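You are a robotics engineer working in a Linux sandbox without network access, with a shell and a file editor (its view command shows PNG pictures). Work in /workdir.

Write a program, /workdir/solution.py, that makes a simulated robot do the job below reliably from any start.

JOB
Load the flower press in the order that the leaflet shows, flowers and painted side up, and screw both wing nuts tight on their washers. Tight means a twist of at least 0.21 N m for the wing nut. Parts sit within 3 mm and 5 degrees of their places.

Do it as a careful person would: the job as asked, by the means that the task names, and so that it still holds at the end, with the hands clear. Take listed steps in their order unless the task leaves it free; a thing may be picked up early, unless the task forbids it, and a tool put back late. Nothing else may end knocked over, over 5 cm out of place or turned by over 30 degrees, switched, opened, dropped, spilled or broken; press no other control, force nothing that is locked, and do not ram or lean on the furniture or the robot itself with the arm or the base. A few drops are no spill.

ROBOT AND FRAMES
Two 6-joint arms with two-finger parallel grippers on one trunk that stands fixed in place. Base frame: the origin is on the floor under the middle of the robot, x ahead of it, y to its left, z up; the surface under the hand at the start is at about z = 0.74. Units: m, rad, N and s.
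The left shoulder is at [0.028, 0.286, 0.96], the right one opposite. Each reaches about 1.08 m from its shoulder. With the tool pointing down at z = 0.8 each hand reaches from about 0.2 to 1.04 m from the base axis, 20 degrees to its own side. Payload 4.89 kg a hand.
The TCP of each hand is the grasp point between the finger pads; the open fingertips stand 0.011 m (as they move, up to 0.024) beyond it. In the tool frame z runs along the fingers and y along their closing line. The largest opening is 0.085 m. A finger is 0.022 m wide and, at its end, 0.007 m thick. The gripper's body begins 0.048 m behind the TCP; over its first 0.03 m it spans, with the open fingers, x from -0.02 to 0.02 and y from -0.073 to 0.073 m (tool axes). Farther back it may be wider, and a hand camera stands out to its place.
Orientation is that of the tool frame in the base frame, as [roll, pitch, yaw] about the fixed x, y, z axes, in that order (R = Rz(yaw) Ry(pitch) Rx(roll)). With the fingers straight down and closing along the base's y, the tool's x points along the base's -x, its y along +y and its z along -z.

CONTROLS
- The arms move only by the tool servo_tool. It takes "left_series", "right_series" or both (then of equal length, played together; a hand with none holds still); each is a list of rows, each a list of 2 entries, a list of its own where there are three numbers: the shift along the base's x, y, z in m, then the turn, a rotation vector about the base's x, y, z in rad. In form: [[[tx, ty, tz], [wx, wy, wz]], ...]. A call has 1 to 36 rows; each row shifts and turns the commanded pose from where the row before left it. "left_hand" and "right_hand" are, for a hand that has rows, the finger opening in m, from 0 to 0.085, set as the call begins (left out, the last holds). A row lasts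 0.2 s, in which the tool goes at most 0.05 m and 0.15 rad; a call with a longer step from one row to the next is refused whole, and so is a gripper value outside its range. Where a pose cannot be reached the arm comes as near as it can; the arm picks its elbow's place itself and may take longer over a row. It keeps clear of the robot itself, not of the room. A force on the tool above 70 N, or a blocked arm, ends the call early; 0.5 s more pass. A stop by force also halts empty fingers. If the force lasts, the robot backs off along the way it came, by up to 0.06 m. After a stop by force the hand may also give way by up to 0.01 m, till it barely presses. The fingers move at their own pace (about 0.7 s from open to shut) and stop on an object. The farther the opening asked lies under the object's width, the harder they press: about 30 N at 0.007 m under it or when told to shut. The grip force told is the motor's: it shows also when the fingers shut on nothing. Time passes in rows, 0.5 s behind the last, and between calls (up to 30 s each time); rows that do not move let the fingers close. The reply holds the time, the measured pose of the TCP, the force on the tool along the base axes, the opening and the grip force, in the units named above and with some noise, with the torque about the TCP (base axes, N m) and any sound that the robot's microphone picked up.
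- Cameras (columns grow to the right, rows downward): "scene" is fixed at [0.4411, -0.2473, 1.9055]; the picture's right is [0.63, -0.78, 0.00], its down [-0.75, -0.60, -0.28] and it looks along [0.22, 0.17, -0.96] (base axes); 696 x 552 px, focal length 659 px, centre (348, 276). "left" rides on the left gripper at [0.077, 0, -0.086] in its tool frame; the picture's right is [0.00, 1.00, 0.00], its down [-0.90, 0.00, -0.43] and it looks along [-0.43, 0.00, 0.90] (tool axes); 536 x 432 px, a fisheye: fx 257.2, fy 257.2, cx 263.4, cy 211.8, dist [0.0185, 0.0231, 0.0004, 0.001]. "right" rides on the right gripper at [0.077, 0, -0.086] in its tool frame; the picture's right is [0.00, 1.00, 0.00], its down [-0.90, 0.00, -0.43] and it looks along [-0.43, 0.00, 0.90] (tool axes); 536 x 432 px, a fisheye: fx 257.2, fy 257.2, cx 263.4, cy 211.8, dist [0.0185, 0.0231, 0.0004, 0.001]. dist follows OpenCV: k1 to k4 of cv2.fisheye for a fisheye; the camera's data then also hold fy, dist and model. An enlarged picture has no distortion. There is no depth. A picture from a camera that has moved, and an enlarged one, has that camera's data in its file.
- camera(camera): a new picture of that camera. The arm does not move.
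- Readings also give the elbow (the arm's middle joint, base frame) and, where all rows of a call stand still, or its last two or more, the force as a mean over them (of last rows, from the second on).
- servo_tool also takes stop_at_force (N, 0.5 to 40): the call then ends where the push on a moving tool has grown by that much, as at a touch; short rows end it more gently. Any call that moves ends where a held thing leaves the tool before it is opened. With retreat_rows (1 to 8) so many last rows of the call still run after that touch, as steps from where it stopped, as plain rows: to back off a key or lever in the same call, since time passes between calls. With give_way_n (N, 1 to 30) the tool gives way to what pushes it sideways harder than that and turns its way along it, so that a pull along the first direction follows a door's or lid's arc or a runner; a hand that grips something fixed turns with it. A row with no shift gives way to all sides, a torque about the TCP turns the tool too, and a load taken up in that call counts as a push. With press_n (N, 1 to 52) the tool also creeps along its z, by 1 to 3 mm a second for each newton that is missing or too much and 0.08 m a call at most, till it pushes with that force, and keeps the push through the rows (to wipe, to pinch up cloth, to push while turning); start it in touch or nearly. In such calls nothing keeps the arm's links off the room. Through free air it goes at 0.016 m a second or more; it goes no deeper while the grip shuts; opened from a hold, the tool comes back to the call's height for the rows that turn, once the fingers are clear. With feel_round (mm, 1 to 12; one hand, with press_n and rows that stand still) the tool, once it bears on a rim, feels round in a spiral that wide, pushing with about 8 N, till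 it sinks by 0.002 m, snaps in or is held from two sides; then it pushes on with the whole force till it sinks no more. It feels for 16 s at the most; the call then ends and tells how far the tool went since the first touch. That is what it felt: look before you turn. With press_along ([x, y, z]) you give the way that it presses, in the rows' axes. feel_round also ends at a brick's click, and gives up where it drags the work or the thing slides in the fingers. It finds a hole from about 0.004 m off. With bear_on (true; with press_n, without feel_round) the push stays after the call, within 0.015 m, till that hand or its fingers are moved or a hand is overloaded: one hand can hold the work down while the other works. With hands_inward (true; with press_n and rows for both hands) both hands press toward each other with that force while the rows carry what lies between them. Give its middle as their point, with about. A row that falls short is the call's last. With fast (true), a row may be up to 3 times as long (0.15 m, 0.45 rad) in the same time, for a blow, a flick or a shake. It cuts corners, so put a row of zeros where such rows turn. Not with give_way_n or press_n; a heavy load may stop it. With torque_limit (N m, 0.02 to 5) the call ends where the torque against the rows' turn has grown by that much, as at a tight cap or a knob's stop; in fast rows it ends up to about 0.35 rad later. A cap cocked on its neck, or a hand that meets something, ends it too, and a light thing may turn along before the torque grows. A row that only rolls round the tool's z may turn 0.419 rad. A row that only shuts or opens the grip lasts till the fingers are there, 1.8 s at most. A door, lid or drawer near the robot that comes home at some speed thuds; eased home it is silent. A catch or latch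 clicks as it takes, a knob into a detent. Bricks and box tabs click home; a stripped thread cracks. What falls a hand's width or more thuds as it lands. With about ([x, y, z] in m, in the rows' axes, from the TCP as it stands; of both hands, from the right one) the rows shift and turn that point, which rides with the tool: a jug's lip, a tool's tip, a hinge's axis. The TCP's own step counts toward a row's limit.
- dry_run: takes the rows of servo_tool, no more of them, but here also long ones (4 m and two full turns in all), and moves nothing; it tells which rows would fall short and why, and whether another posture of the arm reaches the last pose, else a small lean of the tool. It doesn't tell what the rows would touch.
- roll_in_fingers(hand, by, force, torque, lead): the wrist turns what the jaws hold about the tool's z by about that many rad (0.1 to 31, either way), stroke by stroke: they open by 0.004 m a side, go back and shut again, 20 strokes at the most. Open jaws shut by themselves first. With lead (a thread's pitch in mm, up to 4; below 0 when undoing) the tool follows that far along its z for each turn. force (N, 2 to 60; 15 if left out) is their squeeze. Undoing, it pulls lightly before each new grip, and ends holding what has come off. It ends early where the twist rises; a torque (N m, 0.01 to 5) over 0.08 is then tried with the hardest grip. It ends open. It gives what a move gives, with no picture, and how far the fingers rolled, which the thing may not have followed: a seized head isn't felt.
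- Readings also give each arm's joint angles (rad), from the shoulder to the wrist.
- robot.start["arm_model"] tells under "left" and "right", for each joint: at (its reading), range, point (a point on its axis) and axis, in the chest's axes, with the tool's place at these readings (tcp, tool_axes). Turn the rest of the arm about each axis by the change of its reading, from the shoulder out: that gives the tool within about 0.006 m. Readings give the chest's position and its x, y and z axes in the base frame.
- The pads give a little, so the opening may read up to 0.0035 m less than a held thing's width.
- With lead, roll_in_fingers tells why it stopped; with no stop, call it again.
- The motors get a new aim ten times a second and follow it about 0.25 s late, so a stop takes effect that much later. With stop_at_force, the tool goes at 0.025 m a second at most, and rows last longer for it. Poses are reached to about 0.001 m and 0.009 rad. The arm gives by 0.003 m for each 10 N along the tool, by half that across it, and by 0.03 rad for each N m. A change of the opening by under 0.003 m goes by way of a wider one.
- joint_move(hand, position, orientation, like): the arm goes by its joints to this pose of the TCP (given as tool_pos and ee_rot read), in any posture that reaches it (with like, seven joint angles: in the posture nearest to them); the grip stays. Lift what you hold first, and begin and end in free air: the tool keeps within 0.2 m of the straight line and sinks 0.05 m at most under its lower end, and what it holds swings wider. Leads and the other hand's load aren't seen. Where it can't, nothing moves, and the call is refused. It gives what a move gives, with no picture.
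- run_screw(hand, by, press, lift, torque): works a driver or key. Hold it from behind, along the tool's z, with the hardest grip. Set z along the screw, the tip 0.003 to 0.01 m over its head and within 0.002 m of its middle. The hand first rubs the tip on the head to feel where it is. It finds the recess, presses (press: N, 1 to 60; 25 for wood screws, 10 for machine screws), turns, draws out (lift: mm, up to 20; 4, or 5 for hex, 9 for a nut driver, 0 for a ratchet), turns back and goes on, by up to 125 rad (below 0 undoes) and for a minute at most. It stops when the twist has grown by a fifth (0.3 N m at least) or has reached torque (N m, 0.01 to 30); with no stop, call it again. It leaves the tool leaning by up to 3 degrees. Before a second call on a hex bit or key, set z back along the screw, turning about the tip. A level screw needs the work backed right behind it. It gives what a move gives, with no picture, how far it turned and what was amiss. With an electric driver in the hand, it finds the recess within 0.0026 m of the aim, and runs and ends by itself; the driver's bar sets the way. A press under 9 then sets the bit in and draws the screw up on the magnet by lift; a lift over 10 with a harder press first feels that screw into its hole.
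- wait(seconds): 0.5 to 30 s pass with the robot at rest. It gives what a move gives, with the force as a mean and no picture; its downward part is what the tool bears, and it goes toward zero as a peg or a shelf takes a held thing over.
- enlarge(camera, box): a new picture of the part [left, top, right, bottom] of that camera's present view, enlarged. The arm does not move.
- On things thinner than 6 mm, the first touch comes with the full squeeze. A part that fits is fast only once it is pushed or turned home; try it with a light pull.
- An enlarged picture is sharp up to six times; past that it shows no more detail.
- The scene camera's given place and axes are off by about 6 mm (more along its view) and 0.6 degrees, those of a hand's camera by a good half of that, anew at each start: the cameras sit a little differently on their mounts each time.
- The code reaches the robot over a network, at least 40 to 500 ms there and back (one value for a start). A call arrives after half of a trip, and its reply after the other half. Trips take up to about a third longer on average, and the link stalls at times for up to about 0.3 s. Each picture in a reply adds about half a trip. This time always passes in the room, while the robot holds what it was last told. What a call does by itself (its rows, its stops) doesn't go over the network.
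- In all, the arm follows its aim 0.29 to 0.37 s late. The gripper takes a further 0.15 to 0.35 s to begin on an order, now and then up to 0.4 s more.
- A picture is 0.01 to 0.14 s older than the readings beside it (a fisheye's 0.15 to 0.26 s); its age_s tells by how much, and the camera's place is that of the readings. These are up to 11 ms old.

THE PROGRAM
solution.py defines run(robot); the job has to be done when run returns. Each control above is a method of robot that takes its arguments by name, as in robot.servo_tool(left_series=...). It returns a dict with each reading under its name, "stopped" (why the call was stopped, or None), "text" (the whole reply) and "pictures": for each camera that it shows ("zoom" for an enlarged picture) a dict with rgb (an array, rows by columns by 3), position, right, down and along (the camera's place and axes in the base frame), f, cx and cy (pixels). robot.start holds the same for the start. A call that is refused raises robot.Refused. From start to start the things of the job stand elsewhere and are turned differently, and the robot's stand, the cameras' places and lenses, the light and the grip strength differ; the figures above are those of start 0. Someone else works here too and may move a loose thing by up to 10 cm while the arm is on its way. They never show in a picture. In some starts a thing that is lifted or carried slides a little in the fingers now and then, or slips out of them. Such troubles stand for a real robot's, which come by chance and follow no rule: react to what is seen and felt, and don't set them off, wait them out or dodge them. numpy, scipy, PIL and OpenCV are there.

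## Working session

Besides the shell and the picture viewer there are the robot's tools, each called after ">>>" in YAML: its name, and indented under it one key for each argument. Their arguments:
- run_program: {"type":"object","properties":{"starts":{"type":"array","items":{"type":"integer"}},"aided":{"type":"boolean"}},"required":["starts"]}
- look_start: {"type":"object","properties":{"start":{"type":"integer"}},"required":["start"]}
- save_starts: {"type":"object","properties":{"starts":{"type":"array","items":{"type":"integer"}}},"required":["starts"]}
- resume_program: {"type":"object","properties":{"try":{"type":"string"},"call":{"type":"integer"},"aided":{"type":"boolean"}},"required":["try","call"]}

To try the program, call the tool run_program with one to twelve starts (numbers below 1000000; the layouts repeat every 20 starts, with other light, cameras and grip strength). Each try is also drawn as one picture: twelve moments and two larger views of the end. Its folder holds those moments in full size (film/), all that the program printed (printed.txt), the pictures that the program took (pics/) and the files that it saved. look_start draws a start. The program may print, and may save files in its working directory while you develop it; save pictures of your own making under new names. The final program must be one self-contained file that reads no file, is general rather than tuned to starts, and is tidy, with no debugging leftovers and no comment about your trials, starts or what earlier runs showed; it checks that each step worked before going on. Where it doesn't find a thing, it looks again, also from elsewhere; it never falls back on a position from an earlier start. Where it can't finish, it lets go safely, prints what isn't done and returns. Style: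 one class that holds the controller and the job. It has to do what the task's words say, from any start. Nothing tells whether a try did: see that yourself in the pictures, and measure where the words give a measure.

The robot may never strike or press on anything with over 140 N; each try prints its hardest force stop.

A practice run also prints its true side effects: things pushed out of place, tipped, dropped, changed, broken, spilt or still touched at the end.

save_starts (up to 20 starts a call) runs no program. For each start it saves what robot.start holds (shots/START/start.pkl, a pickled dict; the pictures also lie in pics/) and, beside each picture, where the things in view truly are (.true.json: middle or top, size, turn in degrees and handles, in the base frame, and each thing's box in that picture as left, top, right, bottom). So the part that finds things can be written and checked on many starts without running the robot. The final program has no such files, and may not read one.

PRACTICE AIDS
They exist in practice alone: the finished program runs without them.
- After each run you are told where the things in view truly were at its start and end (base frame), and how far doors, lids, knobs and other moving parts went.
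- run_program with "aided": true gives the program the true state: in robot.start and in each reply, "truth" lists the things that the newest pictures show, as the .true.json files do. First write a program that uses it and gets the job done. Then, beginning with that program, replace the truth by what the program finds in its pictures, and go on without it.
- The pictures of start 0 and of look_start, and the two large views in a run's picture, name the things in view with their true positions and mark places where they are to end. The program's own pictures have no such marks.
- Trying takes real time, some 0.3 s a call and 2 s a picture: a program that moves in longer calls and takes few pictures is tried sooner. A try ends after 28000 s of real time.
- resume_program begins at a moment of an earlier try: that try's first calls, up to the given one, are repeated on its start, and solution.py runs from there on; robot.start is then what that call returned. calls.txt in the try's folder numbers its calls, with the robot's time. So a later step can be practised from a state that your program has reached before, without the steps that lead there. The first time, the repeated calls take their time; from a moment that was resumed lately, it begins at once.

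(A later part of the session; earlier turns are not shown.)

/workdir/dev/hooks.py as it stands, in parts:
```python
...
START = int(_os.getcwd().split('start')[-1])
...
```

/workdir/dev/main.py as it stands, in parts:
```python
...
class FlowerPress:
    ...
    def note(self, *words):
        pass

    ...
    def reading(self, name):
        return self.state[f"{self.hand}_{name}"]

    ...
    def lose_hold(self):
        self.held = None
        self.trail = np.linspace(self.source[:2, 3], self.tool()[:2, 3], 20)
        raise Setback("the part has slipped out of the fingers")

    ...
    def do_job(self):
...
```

```bash
cd /workdir; cat dev/hooks.py; cat dev/build.sh; cat dev/x5.py; cat dev/ed.py; cat dev/off.py; cat dev/show.py
```

```text
# ======================= development hooks =======================
import pickle as _pk, traceback as _tb, sys as _sys, os as _os
class _Count:
    def __init__(s, robot): s._r = robot; s.n = 0; s.start = robot.start; s.Refused = robot.Refused; s.truth = robot.start.get('truth'); s.t = robot.start['t']; s.log=None
    def __getattr__(s, name):
        f = getattr(s._r, name)
        def g(**k):
            r = f(**k); s.n += 1
            if r.get('truth'): s.truth = r['truth']
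            s.t = r.get('t', s.t)
            for l in r['text'].split('\n'):
                if s.log and ('sound' in l or 'heard' in l or 'short' in l or 'thud' in l or 'crack' in l or 'click' in l): s.log('TEXT', l)
            return r
        return g
class Dev(FlowerPress):
    def __init__(s, robot):
        s.logf = open('log.txt', 'w'); s.nv = 0
        super().__init__(_Count(robot)); s.robot.log = s.note
    def note(s, *w):
        print(f'[{s.robot.n} {s.robot.t:.0f}s v{s.nv}]', *w, file=s.logf, flush=True)
        if w[0] == 'STEP': s.checkpoint(str(s.robot.n))
    def as_view(s, picture):
        v = super().as_view(picture); s.nv += 1
        d = {k: x for k, x in v.items() if k not in ('image', 'smooth')}
        d.update(png=cv2.imencode('.png', picture['rgb'])[1], balance=s.balance[s.hand], hand=s.hand, truth=s.robot.truth, call=s.robot.n,
                 by=[f.name for f in _tb.extract_stack()[-6:-1]], base=s.base, stack=s.stack, held=s.held, mount=s.mount[s.hand])
        _pk.dump(d, open(f'v{s.nv:03d}.pkl', 'wb'))
        return v
    def checkpoint(s, name):
        _pk.dump({k: v for k, v in s.__dict__.items() if k not in ('robot', 'logf', 'state', 'nv', 'steps')}, open(f'ck_{name}.pkl', 'wb'))
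START = int(_os.getcwd().split('start')[-1])
RESUME = {}
def script(d): d.do_job()
class _Resumed:
    def __init__(s, robot):
        s._r = robot; s.Refused = robot.Refused
        s.start = {**_pk.load(open(f'/workdir/shots/{START % 20}/start.pkl', 'rb')), **{k: v for k, v in robot.start.items() if k != 'pictures'}}
    def __getattr__(s, name): return getattr(s._r, name)
def truth(d, word, near=None):
    ts = [t for t in d.robot.truth or [] if word in t['name']]
    if near is not None: ts = sorted(ts, key=lambda t: np.linalg.norm(np.subtract(t['centre'][:2], near[:2])))[:1]
    return [(t['centre'], t['yaw'], t['tilt']) for t in ts]
def from_step(d, name):
    steps = list(d.steps()); i = [k for k, s in enumerate(steps) if s[0].startswith(name)][0]
    d.steps = lambda: steps[i:]
    d.do_job()
def run(robot):
    np.set_printoptions(suppress=True, linewidth=200, legacy='1.25')
    d = Dev(_Resumed(robot) if START in RESUME else robot)
    if START in RESUME: d.__dict__.update(_pk.load(open('/workdir/runs/%s/ck_%s.pkl' % RESUME[START], 'rb')))
    try:
        script(d)
    except Exception:
        d.note(_tb.format_exc()); print('EXC', _tb.format_exc()[-300:])
    d.checkpoint('end')
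#!/bin/bash
set -e; cd /workdir/dev; cat main.py hooks.py "$@" > ../solution.py; python3 -m py_compile ../solution.py; date
RESUME = {12: ('011_start12', 165), 4: ('011_start4', 68)}
def drag(d, sheet, way, force):
    p = sheet[:3, 3]
    above = tool_frame(p + (0, 0, fingertip(0) + 0.012), yaw_of(sheet))
    d.travel(above, 0.0)
    d.lower(above[2, 3] - 0.02, 0.004, 2)
    t0 = d.tool()
    d.servo(rows_through([np.eye(4), frame(sheet[:3, :3] @ np.array(way) * [1, 1, 0])], 0.003), press_n=force)
    d.note('dragged', way, np.round(inverse(sheet)[:3, :3] @ (d.tool() - t0)[:3, 3], 4), d.reading('wrist_force'))
def script(d):
    kind = 'top board' if START == 12 else 'pink blotter'
    d.trail = np.array([[0.78, -0.27]] if START == 12 else [[0.68, 0.28]])
    d.held = None
    sheet = d.find(kind, [d.hand])
    d.note('truth', truth(d, kind, sheet[:3, 3]), truth(d, 'tray', sheet[:3, 3]))
    for way, force in (((-0.02, 0, 0), 3), ((0.01, 0, 0), 8), ((-0.012, 0, 0), 2)):
        drag(d, sheet, way, force)
        new = d.measure_sheet(kind, sheet)
        d.note('moved', np.round(step_between(np.eye(4), inverse(sheet) @ new), 4), truth(d, kind, sheet[:3, 3]), truth(d, 'tray', sheet[:3, 3]))
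        sheet = new
    for along in (-0.07, -0.078, -0.085):
        if d.take(sheet, SHEET_SIZE[1], 0.06, THICKNESS[kind] + 0.009, 0.001, along):
            d.thread_sheet(kind)
            d.lower(BASE_Z + d.stack + fingertip(SHEET_SIZE[1]) + 0.001, 0.005, 6)
            d.release(0.066)
            d.note('lies', d.sheet_lies(kind, True))
            break
class Ed:
    def __init__(s,f='/workdir/dev/main.py'): s.f=f; s.s=open(f).read()
    def sub(s,a,b,all=False):
        n=s.s.count(a); assert n>=1,('missing',a); assert all or n==1,('many',n,a); s.s=s.s.replace(a,b)
    def between(s,a,b,new):
        i=s.s.index(a); j=s.s.index(b,i+1); s.s=s.s[:i]+new+s.s[j:]
    def method(s,name,new):
        import re
        m=re.search(r'^    def '+name+r'\(.*?(?=^    def |^    # ---|^\S)',s.s,re.S|re.M); assert m,name
        tail='\n\n' if s.s[m.end()]!=' ' else '\n'
        s.s=s.s[:m.start()]+(new.strip('\n')+'\n'+tail if new else '')+s.s[m.end():]
    def func(s,name,new):
        import re
        m=re.search(r'^def '+name+r'\(.*?(?=^def |^# ---|^class )',s.s,re.S|re.M); assert m,name
        s.s=s.s[:m.start()]+(new.strip('\n')+'\n\n\n' if new else '')+s.s[m.end():]
    def save(s): open(s.f,'w').write(s.s)
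import sys,pickle,json,glob; sys.path.insert(0,'/workdir/dev')
from main import *
from PIL import Image
np.set_printoptions(suppress=True,linewidth=200,precision=4,legacy='1.25')
class Fake:
    def __init__(s,st): s.start=st
_st={}
def start_job(i):
    st=pickle.load(open(f'/workdir/shots/{i}/start.pkl','rb')); j=FlowerPress(Fake(st)); j.note=lambda *w:print('   ',*w)
    return j,st
def lv(f):
    if not f.endswith('.pkl'): r,n=f.split(':'); f=f'/workdir/runs/{r}/v{int(n):03d}.pkl'
    d=pickle.load(open(f,'rb')); d['rgb']=cv2.imdecode(d['png'],1); d['image']=(d['rgb']*d['balance']).astype(np.float32); d['image']=d['image']/(exposure(d['image']) if d['dist'] is not None else 1); d['image']=d['image'].astype(np.float32); d['smooth']=cv2.GaussianBlur(d['image'],(0,0),0.7); d.setdefault('covers',[]); return d
def grid(ims,cols,out='/workdir/pics/m.png',w=None):
    ims=[np.clip(i,0,255).astype(np.uint8) for i in ims]; ims=[i if i.ndim==3 else np.dstack([i]*3) for i in ims]
    if w: ims=[cv2.resize(i,(w,i.shape[0]*w//i.shape[1]),interpolation=cv2.INTER_AREA if w<i.shape[1] else cv2.INTER_CUBIC) for i in ims]
    H=max(i.shape[0] for i in ims);W=max(i.shape[1] for i in ims); o=np.zeros((H*((len(ims)+cols-1)//cols),W*cols,3),np.uint8)
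    for k,i in enumerate(ims): o[k//cols*H:k//cols*H+i.shape[0],k%cols*W:k%cols*W+i.shape[1]]=i
    Image.fromarray(o).save(out)
def dots(im,uv,c=(255,0,0),r=0.8):
    for p in np.atleast_2d(uv):
        if np.abs(p).max()<5000: cv2.circle(im,tuple((p*16).astype(int).tolist()),int(r*16),c,-1,cv2.LINE_AA,4)
def label(im,t): cv2.putText(im,str(t),(5,22),0,0.7,(255,255,0),2); return im
def overlay(v,outline,pose,falling=None,r=0.9):
    im=np.clip(v['image'],0,255).astype(np.uint8); e=find_edges(v,outline,pose,2,falling)
    if e is None: return im
    px=project(v,apply(pose,e.points)); ok=e.found&(np.abs(np.sum((px-e.pixels)*e.across,1))<(0.7 if v['dist'] is not None else 1.2))
    dots(im,px[ok],(0,255,0),r); dots(im,px[~ok],(255,0,0),r); return im
from off import *
run=sys.argv[1]; w=int(sys.argv[2]); cols=int(sys.argv[3])
grid([label(lv(f'/workdir/runs/{run}/v{int(n):03d}.pkl')['rgb'].copy(),n) for n in sys.argv[4:]],cols,w=w)
```

```bash
cd /workdir/dev; cat > x6.py <<'EOF'
# practice: let parts go on purpose at some point of the carry, to try the recovery code
import random as _rd
DROPS = {21: 'spacer flower washer', 22: 'pink top washer', 23: 'flower top wing', 25: 'spacer pink wing', 26: 'washer wing', 27: 'top washer wing'}
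_rng = _rd.Random(START)
def script(d):
    if START not in DROPS:
        return d.do_job()
    todo = DROPS[START].split()
    for name in ('thread_sheet', 'thread_small'):
        def wrap(kind, *a, _f=getattr(d, name)):
            d.kind = kind
            return _f(kind, *a)
        setattr(d, name, wrap)
    carry, servo = d.carry, d.servo
    def carry_drop(place):
        word = d.kind.split()[0]
        if word not in todo:
            return carry(place)
        todo.remove(word)
        def split(rows, grip=None, **o):
            d.servo = servo
            k = _rng.randint(2, len(rows) - 3)
            servo(rows[:k])
            d.note('DROP', d.kind, k, len(rows), d.reading('tool_pos'))
            servo(rows[k:k + 4], min(0.085, d.reading('width') + 0.012))
            d.lose_hold()
        d.servo = split
        carry(place)
    d.carry = carry_drop
    steps = [s for s in d.steps() if not s[0].startswith(('tight', 'check'))]
    d.steps = lambda: steps
    d.do_job()
EOF
python3 - <<'EOF'
s=open('/workdir/dev/hooks.py').read()
s=s.replace("if k not in ('robot', 'logf', 'state', 'nv', 'steps')}","if k not in ('robot', 'logf', 'state', 'nv', 'steps') and not callable(v)}")
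open('/workdir/dev/hooks.py','w').write(s)
EOF
./build.sh x6.py; cp main.py main_v4.py
```

```text
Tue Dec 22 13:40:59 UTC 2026
```

>>> run_program:
  starts: [20,30,35,36,34,29,21,22,23,25,26,27]
  aided: true

```text
start 20: the program ran to its end; ended at 538 s after 352 calls; force stops 0; side effects: none; picture: runs/016_start20/film.png
truly, at the start (base frame, m): flower press base middle [0.777, -0.057, 0.77], turned 37.0 degrees; corrugated spacer middle [0.726, 0.104, 0.764], turned -3.0 degrees; flower blotter middle [0.73, 0.182, 0.763], turned -3.0 degrees; pink blotter middle [0.719, -0.217, 0.763], turned -2.0 degrees; corrugated spacer middle [0.716, -0.295, 0.764], turned -2.0 degrees; flower blotter middle [0.709, -0.451, 0.763], turned -2.0 degrees; pink blotter middle [0.739, 0.338, 0.763], turned -3.0 degrees; corrugated spacer middle [0.735, 0.26, 0.764], turned -3.0 degrees; press top board middle [0.713, -0.373, 0.767], turned -2.0 degrees; washer middle [0.609, 0.128, 0.762], turned -93.0 degrees; washer middle [0.6, -0.229, 0.762], turned -92.0 degrees; wing nut middle [0.741, 0.455, 0.749], turned -106.0 degrees; wing nut middle [0.768, -0.568, 0.749], turned -155.0 degrees; blotter tray middle [0.711, 0.222, 0.753], turned -93.0 degrees; spacer tray middle [0.692, -0.333, 0.753], turned -92.0 degrees
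truly, at the end (base frame, m): flower press base middle [0.777, -0.057, 0.77], turned 36.0 degrees; corrugated spacer middle [0.778, -0.056, 0.767], turned 36.0 degrees; flower blotter middle [0.778, -0.057, 0.762], turned 36.0 degrees; pink blotter middle [0.777, -0.057, 0.771], turned 36.0 degrees; corrugated spacer middle [0.777, -0.057, 0.774], turned 37.0 degrees; flower blotter middle [0.777, -0.056, 0.77], turned 37.0 degrees; pink blotter middle [0.778, -0.057, 0.764], turned 36.0 degrees; corrugated spacer middle [0.777, -0.056, 0.759], turned 37.0 degrees; press top board middle [0.777, -0.056, 0.781], turned 36.0 degrees; washer middle [0.721, -0.099, 0.786], turned -96.0 degrees; washer middle [0.834, -0.016, 0.786], turned -117.0 degrees; wing nut middle [0.741, 0.455, 0.749], turned -106.0 degrees; wing nut middle [0.768, -0.568, 0.749], turned -155.0 degrees; spacer tray middle [0.692, -0.333, 0.753], turned -92.0 degrees; blotter tray middle [0.711, 0.222, 0.753], turned -93.0 degrees
Stopped: a pose is out of reach. Not done: setting on wing nut 1, setting on wing nut 2, tightening wing nut 2, tightening wing nut 1, checking wing nut 2

start 30: the program ran to its end; ended at 856 s after 493 calls; force stops 0; side effects: none; picture: runs/016_start30/film.png
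truly, at the start (base frame, m): flower press base middle [0.573, -0.051, 0.77], turned -87.0 degrees; corrugated spacer middle [0.608, 0.132, 0.764], turned 8.0 degrees; flower blotter middle [0.597, 0.209, 0.763], turned 8.0 degrees; pink blotter middle [0.562, -0.213, 0.763], turned 1.0 degrees; corrugated spacer middle [0.563, -0.291, 0.764], turned 1.0 degrees; flower blotter middle [0.565, -0.447, 0.763], turned 1.0 degrees; pink blotter middle [0.574, 0.363, 0.763], turned 8.0 degrees; corrugated spacer middle [0.585, 0.286, 0.764], turned 8.0 degrees; press top board middle [0.564, -0.369, 0.767], turned 1.0 degrees; washer middle [0.489, 0.132, 0.762], turned -82.0 degrees; washer middle [0.444, -0.232, 0.762], turned -89.0 degrees; wing nut middle [0.469, -0.011, 0.749], turned -130.0 degrees; wing nut middle [0.609, -0.554, 0.749], turned 81.0 degrees; spacer tray middle [0.541, -0.33, 0.753], turned -89.0 degrees; blotter tray middle [0.569, 0.245, 0.753], turned -82.0 degrees; flower press leaflet middle [0.87, -0.01, 0.873], turned -101.0 degrees
truly, at the end (base frame, m): flower press base middle [0.575, -0.053, 0.77], turned -89.0 degrees; corrugated spacer middle [0.575, -0.054, 0.767], turned -89.0 degrees; flower blotter middle [0.575, -0.054, 0.762], turned -88.0 degrees; pink blotter middle [0.575, -0.053, 0.772], turned -88.0 degrees; corrugated spacer middle [0.575, -0.053, 0.775], turned -88.0 degrees; flower blotter middle [0.574, -0.054, 0.77], turned -88.0 degrees; pink blotter middle [0.575, -0.054, 0.764], turned -88.0 degrees; corrugated spacer middle [0.575, -0.054, 0.759], turned -89.0 degrees; press top board middle [0.575, -0.054, 0.781], turned -89.0 degrees; washer middle [0.576, -0.122, 0.786], turned -77.0 degrees; washer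 middle [0.573, 0.016, 0.786], turned -92.0 degrees; wing nut middle [0.573, 0.017, 0.796], turned 172.0 degrees; wing nut middle [0.576, -0.123, 0.796], turned 51.0 degrees; spacer tray middle [0.541, -0.33, 0.753], turned -89.0 degrees; blotter tray middle [0.569, 0.245, 0.753], turned -82.0 degrees
The press is loaded and both wing nuts are tight.

start 35: the program ran to its end; ended at 1245 s after 661 calls; force stops 0; side effects: none; picture: runs/016_start35/film.png
truly, at the start (base frame, m): flower press base middle [0.755, -0.012, 0.77], turned -177.0 degrees; corrugated spacer middle [0.734, 0.151, 0.764], turned 3.0 degrees; flower blotter middle [0.73, 0.229, 0.763], turned 3.0 degrees; pink blotter middle [0.713, -0.191, 0.763], turned -1.0 degrees; corrugated spacer middle [0.712, -0.269, 0.764], turned -1.0 degrees; flower blotter middle [0.709, -0.425, 0.763], turned -1.0 degrees; pink blotter middle [0.722, 0.384, 0.763], turned 3.0 degrees; corrugated spacer middle [0.726, 0.307, 0.764], turned 3.0 degrees; press top board middle [0.711, -0.347, 0.767], turned -1.0 degrees; washer middle [0.615, 0.162, 0.762], turned -87.0 degrees; washer middle [0.595, -0.206, 0.762], turned -91.0 degrees; wing nut middle [0.542, -0.034, 0.749], turned 112.0 degrees; wing nut middle [0.774, -0.555, 0.749], turned 87.0 degrees; spacer tray middle [0.689, -0.308, 0.753], turned -91.0 degrees; blotter tray middle [0.706, 0.266, 0.753], turned -87.0 degrees
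truly, at the end (base frame, m): flower press base middle [0.725, -0.005, 0.77], turned 166.0 degrees; corrugated spacer middle [0.725, -0.005, 0.767], turned -14.0 degrees; flower blotter middle [0.724, -0.004, 0.762], turned -14.0 degrees; pink blotter middle [0.726, -0.005, 0.772], turned -14.0 degrees; corrugated spacer middle [0.724, -0.005, 0.775], turned -15.0 degrees; flower blotter middle [0.725, -0.005, 0.77], turned -14.0 degrees; pink blotter middle [0.724, -0.006, 0.764], turned -14.0 degrees; corrugated spacer middle [0.724, -0.006, 0.759], turned -14.0 degrees; press top board middle [0.725, -0.005, 0.781], turned -15.0 degrees; washer middle [0.657, 0.013, 0.786], turned -100.0 degrees; washer middle [0.792, -0.022, 0.786], turned -112.0 degrees; wing nut middle [0.657, 0.013, 0.796], turned 39.0 degrees; wing nut middle [0.792, -0.022, 0.796], turned 30.0 degrees; spacer tray middle [0.689, -0.308, 0.753], turned -91.0 degrees; blotter tray middle [0.706, 0.266, 0.753], turned -87.0 degrees
The press is loaded and both wing nuts are tight.

start 36: the program ran to its end; ended at 1284 s after 640 calls; force stops 0; side effects: none; picture: runs/016_start36/film.png
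truly, at the start (base frame, m): flower press base middle [0.688, -0.11, 0.77], turned -78.0 degrees; corrugated spacer middle [0.749, 0.108, 0.764], turned 8.0 degrees; flower blotter middle [0.739, 0.185, 0.763], turned 8.0 degrees; pink blotter middle [0.749, -0.274, 0.763], turned 1.0 degrees; corrugated spacer middle [0.75, -0.352, 0.764], turned 1.0 degrees; flower blotter middle [0.753, -0.508, 0.763], turned 1.0 degrees; pink blotter middle [0.719, 0.34, 0.763], turned 8.0 degrees; corrugated spacer middle [0.729, 0.263, 0.764], turned 8.0 degrees; press top board middle [0.752, -0.43, 0.767], turned 1.0 degrees; washer middle [0.63, 0.109, 0.762], turned -82.0 degrees; washer middle [0.631, -0.293, 0.762], turned -89.0 degrees; wing nut middle [0.52, 0.08, 0.749], turned 140.0 degrees; wing nut middle [0.756, -0.62, 0.749], turned -36.0 degrees; spacer tray middle [0.729, -0.391, 0.753], turned -89.0 degrees; blotter tray middle [0.712, 0.221, 0.753], turned -82.0 degrees
truly, at the end (base frame, m): flower press base middle [0.678, -0.093, 0.77], turned -105.0 degrees; corrugated spacer middle [0.678, -0.094, 0.767], turned -104.0 degrees; flower blotter middle [0.678, -0.094, 0.762], turned -105.0 degrees; pink blotter middle [0.678, -0.093, 0.772], turned -105.0 degrees; corrugated spacer middle [0.678, -0.094, 0.775], turned -104.0 degrees; pink blotter middle [0.678, -0.094, 0.764], turned -105.0 degrees; corrugated spacer middle [0.678, -0.094, 0.759], turned -105.0 degrees; press top board middle [0.678, -0.094, 0.781], turned -104.0 degrees; washer middle [0.695, -0.026, 0.786], turned -97.0 degrees; washer middle [0.661, -0.16, 0.786], turned -118.0 degrees; wing nut middle [0.696, -0.025, 0.796], turned 61.0 degrees; wing nut middle [0.661, -0.161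, 0.796], turned -130.0 degrees; spacer tray middle [0.729, -0.391, 0.753], turned -89.0 degrees; blotter tray middle [0.712, 0.222, 0.753], turned -82.0 degrees
The press is loaded and both wing nuts are tight.

start 34: the program ran to its end; ended at 928 s after 551 calls; force stops 0; side effects: none; picture: runs/016_start34/film.png
truly, at the start (base frame, m): flower press base middle [0.635, -0.116, 0.77], turned -11.0 degrees; corrugated spacer middle [0.705, 0.112, 0.764], turned 19.0 degrees; flower blotter middle [0.68, 0.185, 0.763], turned 19.0 degrees; pink blotter middle [0.713, -0.318, 0.763], turned -7.0 degrees; corrugated spacer middle [0.703, -0.396, 0.764], turned -7.0 degrees; flower blotter middle [0.685, -0.551, 0.763], turned -7.0 degrees; pink blotter middle [0.63, 0.333, 0.763], turned 19.0 degrees; corrugated spacer middle [0.655, 0.259, 0.764], turned 19.0 degrees; press top board middle [0.694, -0.473, 0.767], turned -7.0 degrees; washer middle [0.588, 0.09, 0.762], turned -71.0 degrees; washer middle [0.593, -0.321, 0.762], turned -97.0 degrees; wing nut middle [0.489, -0.09, 0.749], turned 40.0 degrees; wing nut middle [0.573, -0.211, 0.749], turned 41.0 degrees; blotter tray middle [0.647, 0.215, 0.753], turned -71.0 degrees; spacer tray middle [0.677, -0.432, 0.753], turned -97.0 degrees
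truly, at the end (base frame, m): flower press base middle [0.63, -0.104, 0.77], turned -10.0 degrees; corrugated spacer middle [0.63, -0.104, 0.767], turned -10.0 degrees; flower blotter middle [0.631, -0.105, 0.762], turned -10.0 degrees; pink blotter middle [0.63, -0.104, 0.772], turned -10.0 degrees; corrugated spacer middle [0.63, -0.104, 0.775], turned -10.0 degrees; flower blotter middle [0.631, -0.104, 0.77], turned -10.0 degrees; pink blotter middle [0.631, -0.105, 0.764], turned -10.0 degrees; corrugated spacer middle [0.631, -0.105, 0.759], turned -10.0 degrees; press top board middle [0.631, -0.104, 0.781], turned -10.0 degrees; washer middle [0.561, -0.091, 0.786], turned -63.0 degrees; washer middle [0.699, -0.116, 0.786], turned -104.0 degrees; wing nut middle [0.699, -0.116, 0.796], turned -14.0 degrees; wing nut middle [0.561, -0.092, 0.796], turned -24.0 degrees; spacer tray middle [0.677, -0.432, 0.753], turned -97.0 degrees; blotter tray middle [0.647, 0.215, 0.753], turned -71.0 degrees
The press is loaded and both wing nuts are tight.

start 29: the program ran to its end; ended at 865 s after 499 calls; force stops 0; side effects: none; picture: runs/016_start29/film.png
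truly, at the start (base frame, m): flower press base middle [0.622, -0.057, 0.77], turned -171.0 degrees; corrugated spacer middle [0.607, 0.086, 0.764], turned -6.0 degrees; flower blotter middle [0.616, 0.163, 0.763], turned -6.0 degrees; pink blotter middle [0.601, -0.263, 0.763], turned 12.0 degrees; corrugated spacer middle [0.618, -0.339, 0.764], turned 12.0 degrees; flower blotter middle [0.652, -0.491, 0.763], turned 12.0 degrees; pink blotter middle [0.633, 0.318, 0.763], turned -6.0 degrees; corrugated spacer middle [0.624, 0.241, 0.764], turned -6.0 degrees; press top board middle [0.635, -0.415, 0.767], turned 12.0 degrees; washer middle [0.491, 0.116, 0.762], turned -96.0 degrees; washer middle [0.49, -0.305, 0.762], turned -78.0 degrees; wing nut middle [0.708, 0.406, 0.749], turned 24.0 degrees; wing nut middle [0.681, -0.151, 0.749], turned -168.0 degrees; spacer tray middle [0.605, -0.382, 0.753], turned -78.0 degrees; blotter tray middle [0.598, 0.204, 0.753], turned -96.0 degrees; flower press leaflet middle [0.891, 0.019, 0.873], turned -87.0 degrees
truly, at the end (base frame, m): flower press base middle [0.612, -0.049, 0.783], turned 175.0 degrees; corrugated spacer middle [0.612, -0.049, 0.779], turned -5.0 degrees; flower blotter middle [0.612, -0.049, 0.774], turned -5.0 degrees; pink blotter middle [0.612, -0.05, 0.784], turned -5.0 degrees; corrugated spacer middle [0.613, -0.05, 0.787], turned -5.0 degrees; flower blotter middle [0.612, -0.05, 0.782], turned -5.0 degrees; pink blotter middle [0.612, -0.049, 0.776], turned -5.0 degrees; corrugated spacer middle [0.611, -0.049, 0.771], turned -5.0 degrees; press top board middle [0.613, -0.05, 0.793], turned -5.0 degrees; washer middle [0.546, -0.043, 0.809], turned -117.0 degrees; washer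 middle [0.683, -0.055, 0.789], turned -83.0 degrees; wing nut middle [0.547, -0.043, 0.818], turned -45.0 degrees; wing nut middle [0.685, -0.056, 0.798], turned 133.0 degrees; blotter tray middle [0.598, 0.204, 0.753], turned -97.0 degrees; spacer tray middle [0.605, -0.382, 0.753], turned -78.0 degrees; flower press leaflet middle [0.891, 0.019, 0.873], turned -87.0 degrees
The press is loaded and both wing nuts are tight.
EXC RAVEL_Z), pace=0.025)
    ~~~~~~~~~^^^^^^^^^^^^^^^^^^^^^^^^^^^^^^^^^^^^^^^^^^^^^^
  File "solution.py", line 507, in move
    raise Setback(stopped or "a pose is out of reach")
<run_path>.Setback: stopped in row 2 (left hand): the held thing left the tool; the commanded pose is now the measured one

start 21: the program ran to its end; ended at 787 s after 469 calls; force stops 0; side effects: none; picture: runs/016_start21/film.png
truly, at the start (base frame, m): flower press base middle [0.622, -0.094, 0.77], turned 161.0 degrees; corrugated spacer middle [0.655, 0.136, 0.764], turned 20.0 degrees; flower blotter middle [0.628, 0.209, 0.763], turned 20.0 degrees; pink blotter middle [0.661, -0.268, 0.763], turned -15.0 degrees; corrugated spacer middle [0.641, -0.344, 0.764], turned -15.0 degrees; flower blotter middle [0.601, -0.494, 0.763], turned -15.0 degrees; pink blotter middle [0.575, 0.356, 0.763], turned 20.0 degrees; corrugated spacer middle [0.602, 0.283, 0.764], turned 20.0 degrees; press top board middle [0.621, -0.419, 0.766], turned -15.0 degrees; washer middle [0.539, 0.112, 0.762], turned -70.0 degrees; washer middle [0.543, -0.254, 0.762], turned -105.0 degrees; wing nut middle [0.484, 0.238, 0.757], turned 89.0 degrees; wing nut middle [0.481, -0.444, 0.757], turned 147.0 degrees; blotter tray middle [0.594, 0.239,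 0.753], turned -70.0 degrees; spacer tray middle [0.61, -0.376, 0.753], turned -105.0 degrees; flower press leaflet middle [0.909, -0.164, 0.873], turned -84.0 degrees
truly, at the end (base frame, m): flower press base middle [0.619, -0.095, 0.77], turned 162.0 degrees; corrugated spacer middle [0.619, -0.094, 0.767], turned -18.0 degrees; flower blotter middle [0.619, -0.094, 0.762], turned -18.0 degrees; pink blotter middle [0.619, -0.094, 0.771], turned -18.0 degrees; corrugated spacer middle [0.619, -0.095, 0.774], turned -18.0 degrees; flower blotter middle [0.619, -0.095, 0.77], turned -18.0 degrees; pink blotter middle [0.618, -0.095, 0.764], turned -18.0 degrees; corrugated spacer middle [0.619, -0.094, 0.759], turned -18.0 degrees; press top board middle [0.619, -0.094, 0.781], turned -18.0 degrees; washer middle [0.685, -0.116, 0.786], turned -71.0 degrees; washer middle [0.626, -0.172, 0.741], turned -151.0 degrees; wing nut middle [0.485, 0.236, 0.757], turned 89.0 degrees; wing nut middle [0.481, -0.444, 0.757], turned 147.0 degrees; spacer tray middle [0.61, -0.376, 0.753], turned -105.0 degrees; blotter tray middle [0.595, 0.236, 0.753], turned -70.0 degrees
Stopped: no washer is in sight. Not done: washer 2, setting on wing nut 1, setting on wing nut 2

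start 22: the program ran to its end; ended at 459 s after 292 calls; force stops 0; side effects: none; picture: runs/016_start22/film.png
truly, at the start (base frame, m): flower press base middle [0.606, -0.1, 0.77], turned -168.0 degrees; corrugated spacer middle [0.654, 0.082, 0.764], turned -8.0 degrees; flower blotter middle [0.665, 0.159, 0.763], turned -8.0 degrees; pink blotter middle [0.674, -0.305, 0.763], turned -1.0 degrees; corrugated spacer middle [0.673, -0.383, 0.764], turned -1.0 degrees; flower blotter middle [0.671, -0.539, 0.763], turned -1.0 degrees; pink blotter middle [0.687, 0.313, 0.763], turned -8.0 degrees; corrugated spacer middle [0.676, 0.236, 0.764], turned -8.0 degrees; press top board middle [0.672, -0.461, 0.767], turned -1.0 degrees; washer middle [0.54, 0.115, 0.762], turned -98.0 degrees; washer middle [0.556, -0.32, 0.762], turned -91.0 degrees; wing nut middle [0.456, -0.016, 0.749], turned -22.0 degrees; wing nut middle [0.739, -0.221, 0.749], turned -142.0 degrees; blotter tray middle [0.649, 0.201, 0.753], turned -98.0 degrees; spacer tray middle [0.651, -0.422, 0.753], turned -91.0 degrees
truly, at the end (base frame, m): flower press base middle [0.605, -0.099, 0.77], turned -167.0 degrees; corrugated spacer middle [0.658, 0.076, 0.764], turned -7.0 degrees; flower blotter middle [0.605, -0.099, 0.762], turned 13.0 degrees; pink blotter middle [0.674, -0.305, 0.763], turned -1.0 degrees; corrugated spacer middle [0.673, -0.383, 0.764], turned -1.0 degrees; flower blotter middle [0.671, -0.539, 0.763], turned -1.0 degrees; pink blotter middle [0.648, 0.28, 0.758], turned 1.0 degrees; corrugated spacer middle [0.606, -0.099, 0.759], turned 12.0 degrees; press top board middle [0.672, -0.461, 0.767], turned -1.0 degrees; washer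 middle [0.543, 0.106, 0.762], turned -97.0 degrees; washer middle [0.556, -0.32, 0.762], turned -91.0 degrees; wing nut middle [0.456, -0.016, 0.749], turned -22.0 degrees; wing nut middle [0.739, -0.221, 0.749], turned -142.0 degrees; spacer tray middle [0.651, -0.422, 0.753], turned -91.0 degrees; blotter tray middle [0.65, 0.194, 0.753], turned -97.0 degrees
Stopped: the part has slipped out of the fingers. Not done: layer 3 (pink blotter), layer 4 (spacer), layer 5 (flower blotter), layer 6 (pink blotter), layer 7 (spacer), layer 8 (top board), washer 1, washer 2, setting on wing nut 1, setting on wing nut 2

start 23: the program ran to its end; ended at 198 s after 131 calls; force stops 0; side effects: none; picture: runs/016_start23/film.png
truly, at the start (base frame, m): flower press base middle [0.71, -0.023, 0.77], turned 156.0 degrees; corrugated spacer middle [0.672, 0.15, 0.764], turned 7.0 degrees; flower blotter middle [0.662, 0.228, 0.763], turned 7.0 degrees; pink blotter middle [0.71, -0.253, 0.763], turned -19.0 degrees; corrugated spacer middle [0.685, -0.326, 0.764], turned -19.0 degrees; flower blotter middle [0.635, -0.474, 0.763], turned -19.0 degrees; pink blotter middle [0.643, 0.382, 0.763], turned 7.0 degrees; corrugated spacer middle [0.653, 0.305, 0.764], turned 7.0 degrees; press top board middle [0.66, -0.4, 0.767], turned -19.0 degrees; washer middle [0.553, 0.153, 0.762], turned -83.0 degrees; washer middle [0.593, -0.231, 0.762], turned -109.0 degrees; wing nut middle [0.543, -0.093, 0.749], turned -100.0 degrees; wing nut middle [0.515, 0.05, 0.749], turned -170.0 degrees; blotter tray middle [0.636, 0.264, 0.753], turned -83.0 degrees; spacer tray middle [0.652, -0.356, 0.753], turned -109.0 degrees; flower press leaflet middle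 [0.959, -0.136, 0.873], turned -89.0 degrees
truly, at the end (base frame, m): flower press base middle [0.71, -0.023, 0.77], turned 156.0 degrees; corrugated spacer middle [0.672, 0.15, 0.764], turned 7.0 degrees; flower blotter middle [0.662, 0.228, 0.763], turned 7.0 degrees; pink blotter middle [0.71, -0.253, 0.763], turned -19.0 degrees; corrugated spacer middle [0.685, -0.326, 0.764], turned -19.0 degrees; flower blotter middle [0.635, -0.474, 0.763], turned -19.0 degrees; pink blotter middle [0.643, 0.382, 0.763], turned 7.0 degrees; corrugated spacer middle [0.653, 0.305, 0.764], turned 7.0 degrees; press top board middle [0.66, -0.4, 0.767], turned -19.0 degrees; washer middle [0.553, 0.153, 0.762], turned -83.0 degrees; washer middle [0.593, -0.231, 0.762], turned -109.0 degrees; wing nut middle [0.543, -0.093, 0.749], turned -100.0 degrees; wing nut middle [0.515, 0.05, 0.749], turned -170.0 degrees; spacer tray middle [0.652, -0.356, 0.753], turned -109.0 degrees; blotter tray middle [0.636, 0.264, 0.753], turned -83.0 degrees
Stopped: the press base is not in sight. Not done: finding the press with the left hand, layer 1 (spacer), layer 2 (flower blotter), layer 3 (pink blotter), layer 4 (spacer), layer 5 (flower blotter), layer 6 (pink blotter), layer 7 (spacer), layer 8 (top board), washer 1, washer 2, setting on wing nut 1, setting on wing nut 2

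start 25: the program ran to its end; ended at 856 s after 388 calls; force stops 0; side effects: none; picture: runs/016_start25/film.png
truly, at the start (base frame, m): flower press base middle [0.575, -0.084, 0.77], turned -174.0 degrees; corrugated spacer middle [0.627, 0.167, 0.764], turned -3.0 degrees; flower blotter middle [0.632, 0.245, 0.763], turned -3.0 degrees; pink blotter middle [0.655, -0.245, 0.763], turned -10.0 degrees; corrugated spacer middle [0.641, -0.321, 0.764], turned -10.0 degrees; flower blotter middle [0.614, -0.475, 0.763], turned -10.0 degrees; pink blotter middle [0.641, 0.4, 0.763], turned -3.0 degrees; corrugated spacer middle [0.636, 0.323, 0.764], turned -3.0 degrees; press top board middle [0.627, -0.398, 0.767], turned -10.0 degrees; washer middle [0.51, 0.191, 0.762], turned -93.0 degrees; washer middle [0.536, -0.24, 0.762], turned -100.0 degrees; wing nut middle [0.424, 0.202, 0.749], turned 117.0 degrees; wing nut middle [0.423, -0.277, 0.749], turned 111.0 degrees; blotter tray middle [0.612, 0.285, 0.753], turned -93.0 degrees; spacer tray middle [0.613, -0.356, 0.753], turned -100.0 degrees; flower press leaflet middle [0.909, 0.028, 0.873], turned -95.0 degrees
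truly, at the end (base frame, m): flower press base middle [0.574, -0.084, 0.77], turned -173.0 degrees; corrugated spacer middle [0.628, 0.186, 0.762], turned -5.0 degrees; flower blotter middle [0.632, 0.245, 0.763], turned -3.0 degrees; pink blotter middle [0.574, -0.084, 0.764], turned 7.0 degrees; corrugated spacer middle [0.574, -0.084, 0.759], turned 7.0 degrees; flower blotter middle [0.573, -0.085, 0.762], turned 7.0 degrees; pink blotter middle [0.641, 0.4, 0.763], turned -3.0 degrees; corrugated spacer middle [0.62, 0.202, 0.76], turned -3.0 degrees; press top board middle [0.627, -0.398, 0.767], turned -10.0 degrees; washer middle [0.51, 0.191, 0.762], turned -93.0 degrees; washer middle [0.536, -0.24, 0.762], turned -100.0 degrees; wing nut middle [0.424, 0.202, 0.749], turned 117.0 degrees; wing nut middle [0.423, -0.277, 0.749], turned 111.0 degrees; spacer tray middle [0.613, -0.356, 0.753], turned -100.0 degrees; blotter tray middle [0.612, 0.285, 0.753], turned -93.0 degrees
Stopped: no spacer is in sight. Not done: layer 4 (spacer), layer 5 (flower blotter), layer 6 (pink blotter), layer 7 (spacer), layer 8 (top board), washer 1, washer 2, setting on wing nut 1, setting on wing nut 2

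start 26: the program ran to its end; ended at 773 s after 438 calls; force stops 0; side effects: none; picture: runs/016_start26/film.png
truly, at the start (base frame, m): flower press base middle [0.761, -0.079, 0.77], turned 165.0 degrees; corrugated spacer middle [0.741, 0.128, 0.764], turned 9.0 degrees; flower blotter middle [0.729, 0.205, 0.763], turned 9.0 degrees; pink blotter middle [0.749, -0.263, 0.763], turned -6.0 degrees; corrugated spacer middle [0.741, -0.34, 0.764], turned -6.0 degrees; flower blotter middle [0.726, -0.496, 0.763], turned -6.0 degrees; pink blotter middle [0.704, 0.359, 0.763], turned 9.0 degrees; corrugated spacer middle [0.716, 0.282, 0.764], turned 9.0 degrees; press top board middle [0.734, -0.418, 0.767], turned -6.0 degrees; washer middle [0.622, 0.126, 0.762], turned -81.0 degrees; washer middle [0.63, -0.268, 0.762], turned -96.0 degrees; wing nut middle [0.563, -0.009, 0.749], turned 157.0 degrees; wing nut middle [0.564, -0.141, 0.749], turned -29.0 degrees; blotter tray middle [0.701, 0.24, 0.753], turned -81.0 degrees; spacer tray middle [0.716, -0.377, 0.753], turned -96.0 degrees
truly, at the end (base frame, m): flower press base middle [0.76, -0.078, 0.77], turned 165.0 degrees; corrugated spacer middle [0.759, -0.079, 0.767], turned -15.0 degrees; flower blotter middle [0.759, -0.079, 0.762], turned -15.0 degrees; pink blotter middle [0.759, -0.078, 0.771], turned -14.0 degrees; corrugated spacer middle [0.759, -0.078, 0.774], turned -15.0 degrees; flower blotter middle [0.759, -0.079, 0.77], turned -15.0 degrees; pink blotter middle [0.759, -0.078, 0.764], turned -15.0 degrees; corrugated spacer middle [0.759, -0.079, 0.759], turned -15.0 degrees; press top board middle [0.759, -0.079, 0.781], turned -15.0 degrees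; washer middle [0.827, -0.097, 0.786], turned -64.0 degrees; washer middle [0.699, -0.199, 0.741], turned 84.0 degrees; wing nut middle [0.563, -0.009, 0.749], turned 157.0 degrees; wing nut middle [0.564, -0.141, 0.749], turned -29.0 degrees; spacer tray middle [0.716, -0.377, 0.753], turned -96.0 degrees; blotter tray middle [0.701, 0.24, 0.753], turned -81.0 degrees
Stopped: no washer is in sight. Not done: washer 2, setting on wing nut 1, setting on wing nut 2

start 27: the program ran to its end; ended at 674 s after 436 calls; force stops 0; side effects: none; picture: runs/016_start27/film.png
truly, at the start (base frame, m): flower press base middle [0.651, 0.041, 0.77], turned 36.0 degrees; corrugated spacer middle [0.642, 0.217, 0.764], turned -1.0 degrees; flower blotter middle [0.644, 0.295, 0.763], turned -1.0 degrees; pink blotter middle [0.661, -0.221, 0.763], turned 2.0 degrees; corrugated spacer middle [0.663, -0.299, 0.764], turned 2.0 degrees; flower blotter middle [0.667, -0.455, 0.763], turned 2.0 degrees; pink blotter middle [0.647, 0.451, 0.763], turned -1.0 degrees; corrugated spacer middle [0.646, 0.373, 0.764], turned -1.0 degrees; press top board middle [0.665, -0.377, 0.767], turned 2.0 degrees; washer middle [0.525, 0.236, 0.762], turned -91.0 degrees; washer middle [0.543, -0.241, 0.762], turned -88.0 degrees; wing nut middle [0.442, 0.333, 0.749], turned 151.0 degrees; wing nut middle [0.456, -0.027, 0.749], turned 137.0 degrees; blotter tray middle [0.623, 0.334, 0.753], turned -91.0 degrees; spacer tray middle [0.642, -0.338, 0.753], turned -88.0 degrees; flower press leaflet middle [0.897, 0.075, 0.873], turned -91.0 degrees
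truly, at the end (base frame, m): flower press base middle [0.65, 0.042, 0.77], turned 37.0 degrees; corrugated spacer middle [0.65, 0.043, 0.767], turned 37.0 degrees; flower blotter middle [0.651, 0.043, 0.762], turned 37.0 degrees; pink blotter middle [0.651, 0.043, 0.771], turned 37.0 degrees; corrugated spacer middle [0.651, 0.043, 0.774], turned 37.0 degrees; flower blotter middle [0.651, 0.042, 0.77], turned 37.0 degrees; pink blotter middle [0.651, 0.043, 0.764], turned 37.0 degrees; corrugated spacer middle [0.651, 0.043, 0.759], turned 37.0 degrees; press top board middle [0.651, 0.042, 0.781], turned 37.0 degrees; washer middle [0.585, 0.177, 0.757], turned -97.0 degrees; washer middle [0.706, 0.084, 0.786], turned -87.0 degrees; wing nut middle [0.442, 0.333, 0.749], turned 151.0 degrees; wing nut middle [0.456, -0.027, 0.749], turned 137.0 degrees; blotter tray middle [0.623, 0.334, 0.753], turned -91.0 degrees; spacer tray middle [0.642, -0.338, 0.753], turned -88.0 degrees
Stopped: no washer is in sight. Not done: washer 2, setting on wing nut 1, setting on wing nut 2
```

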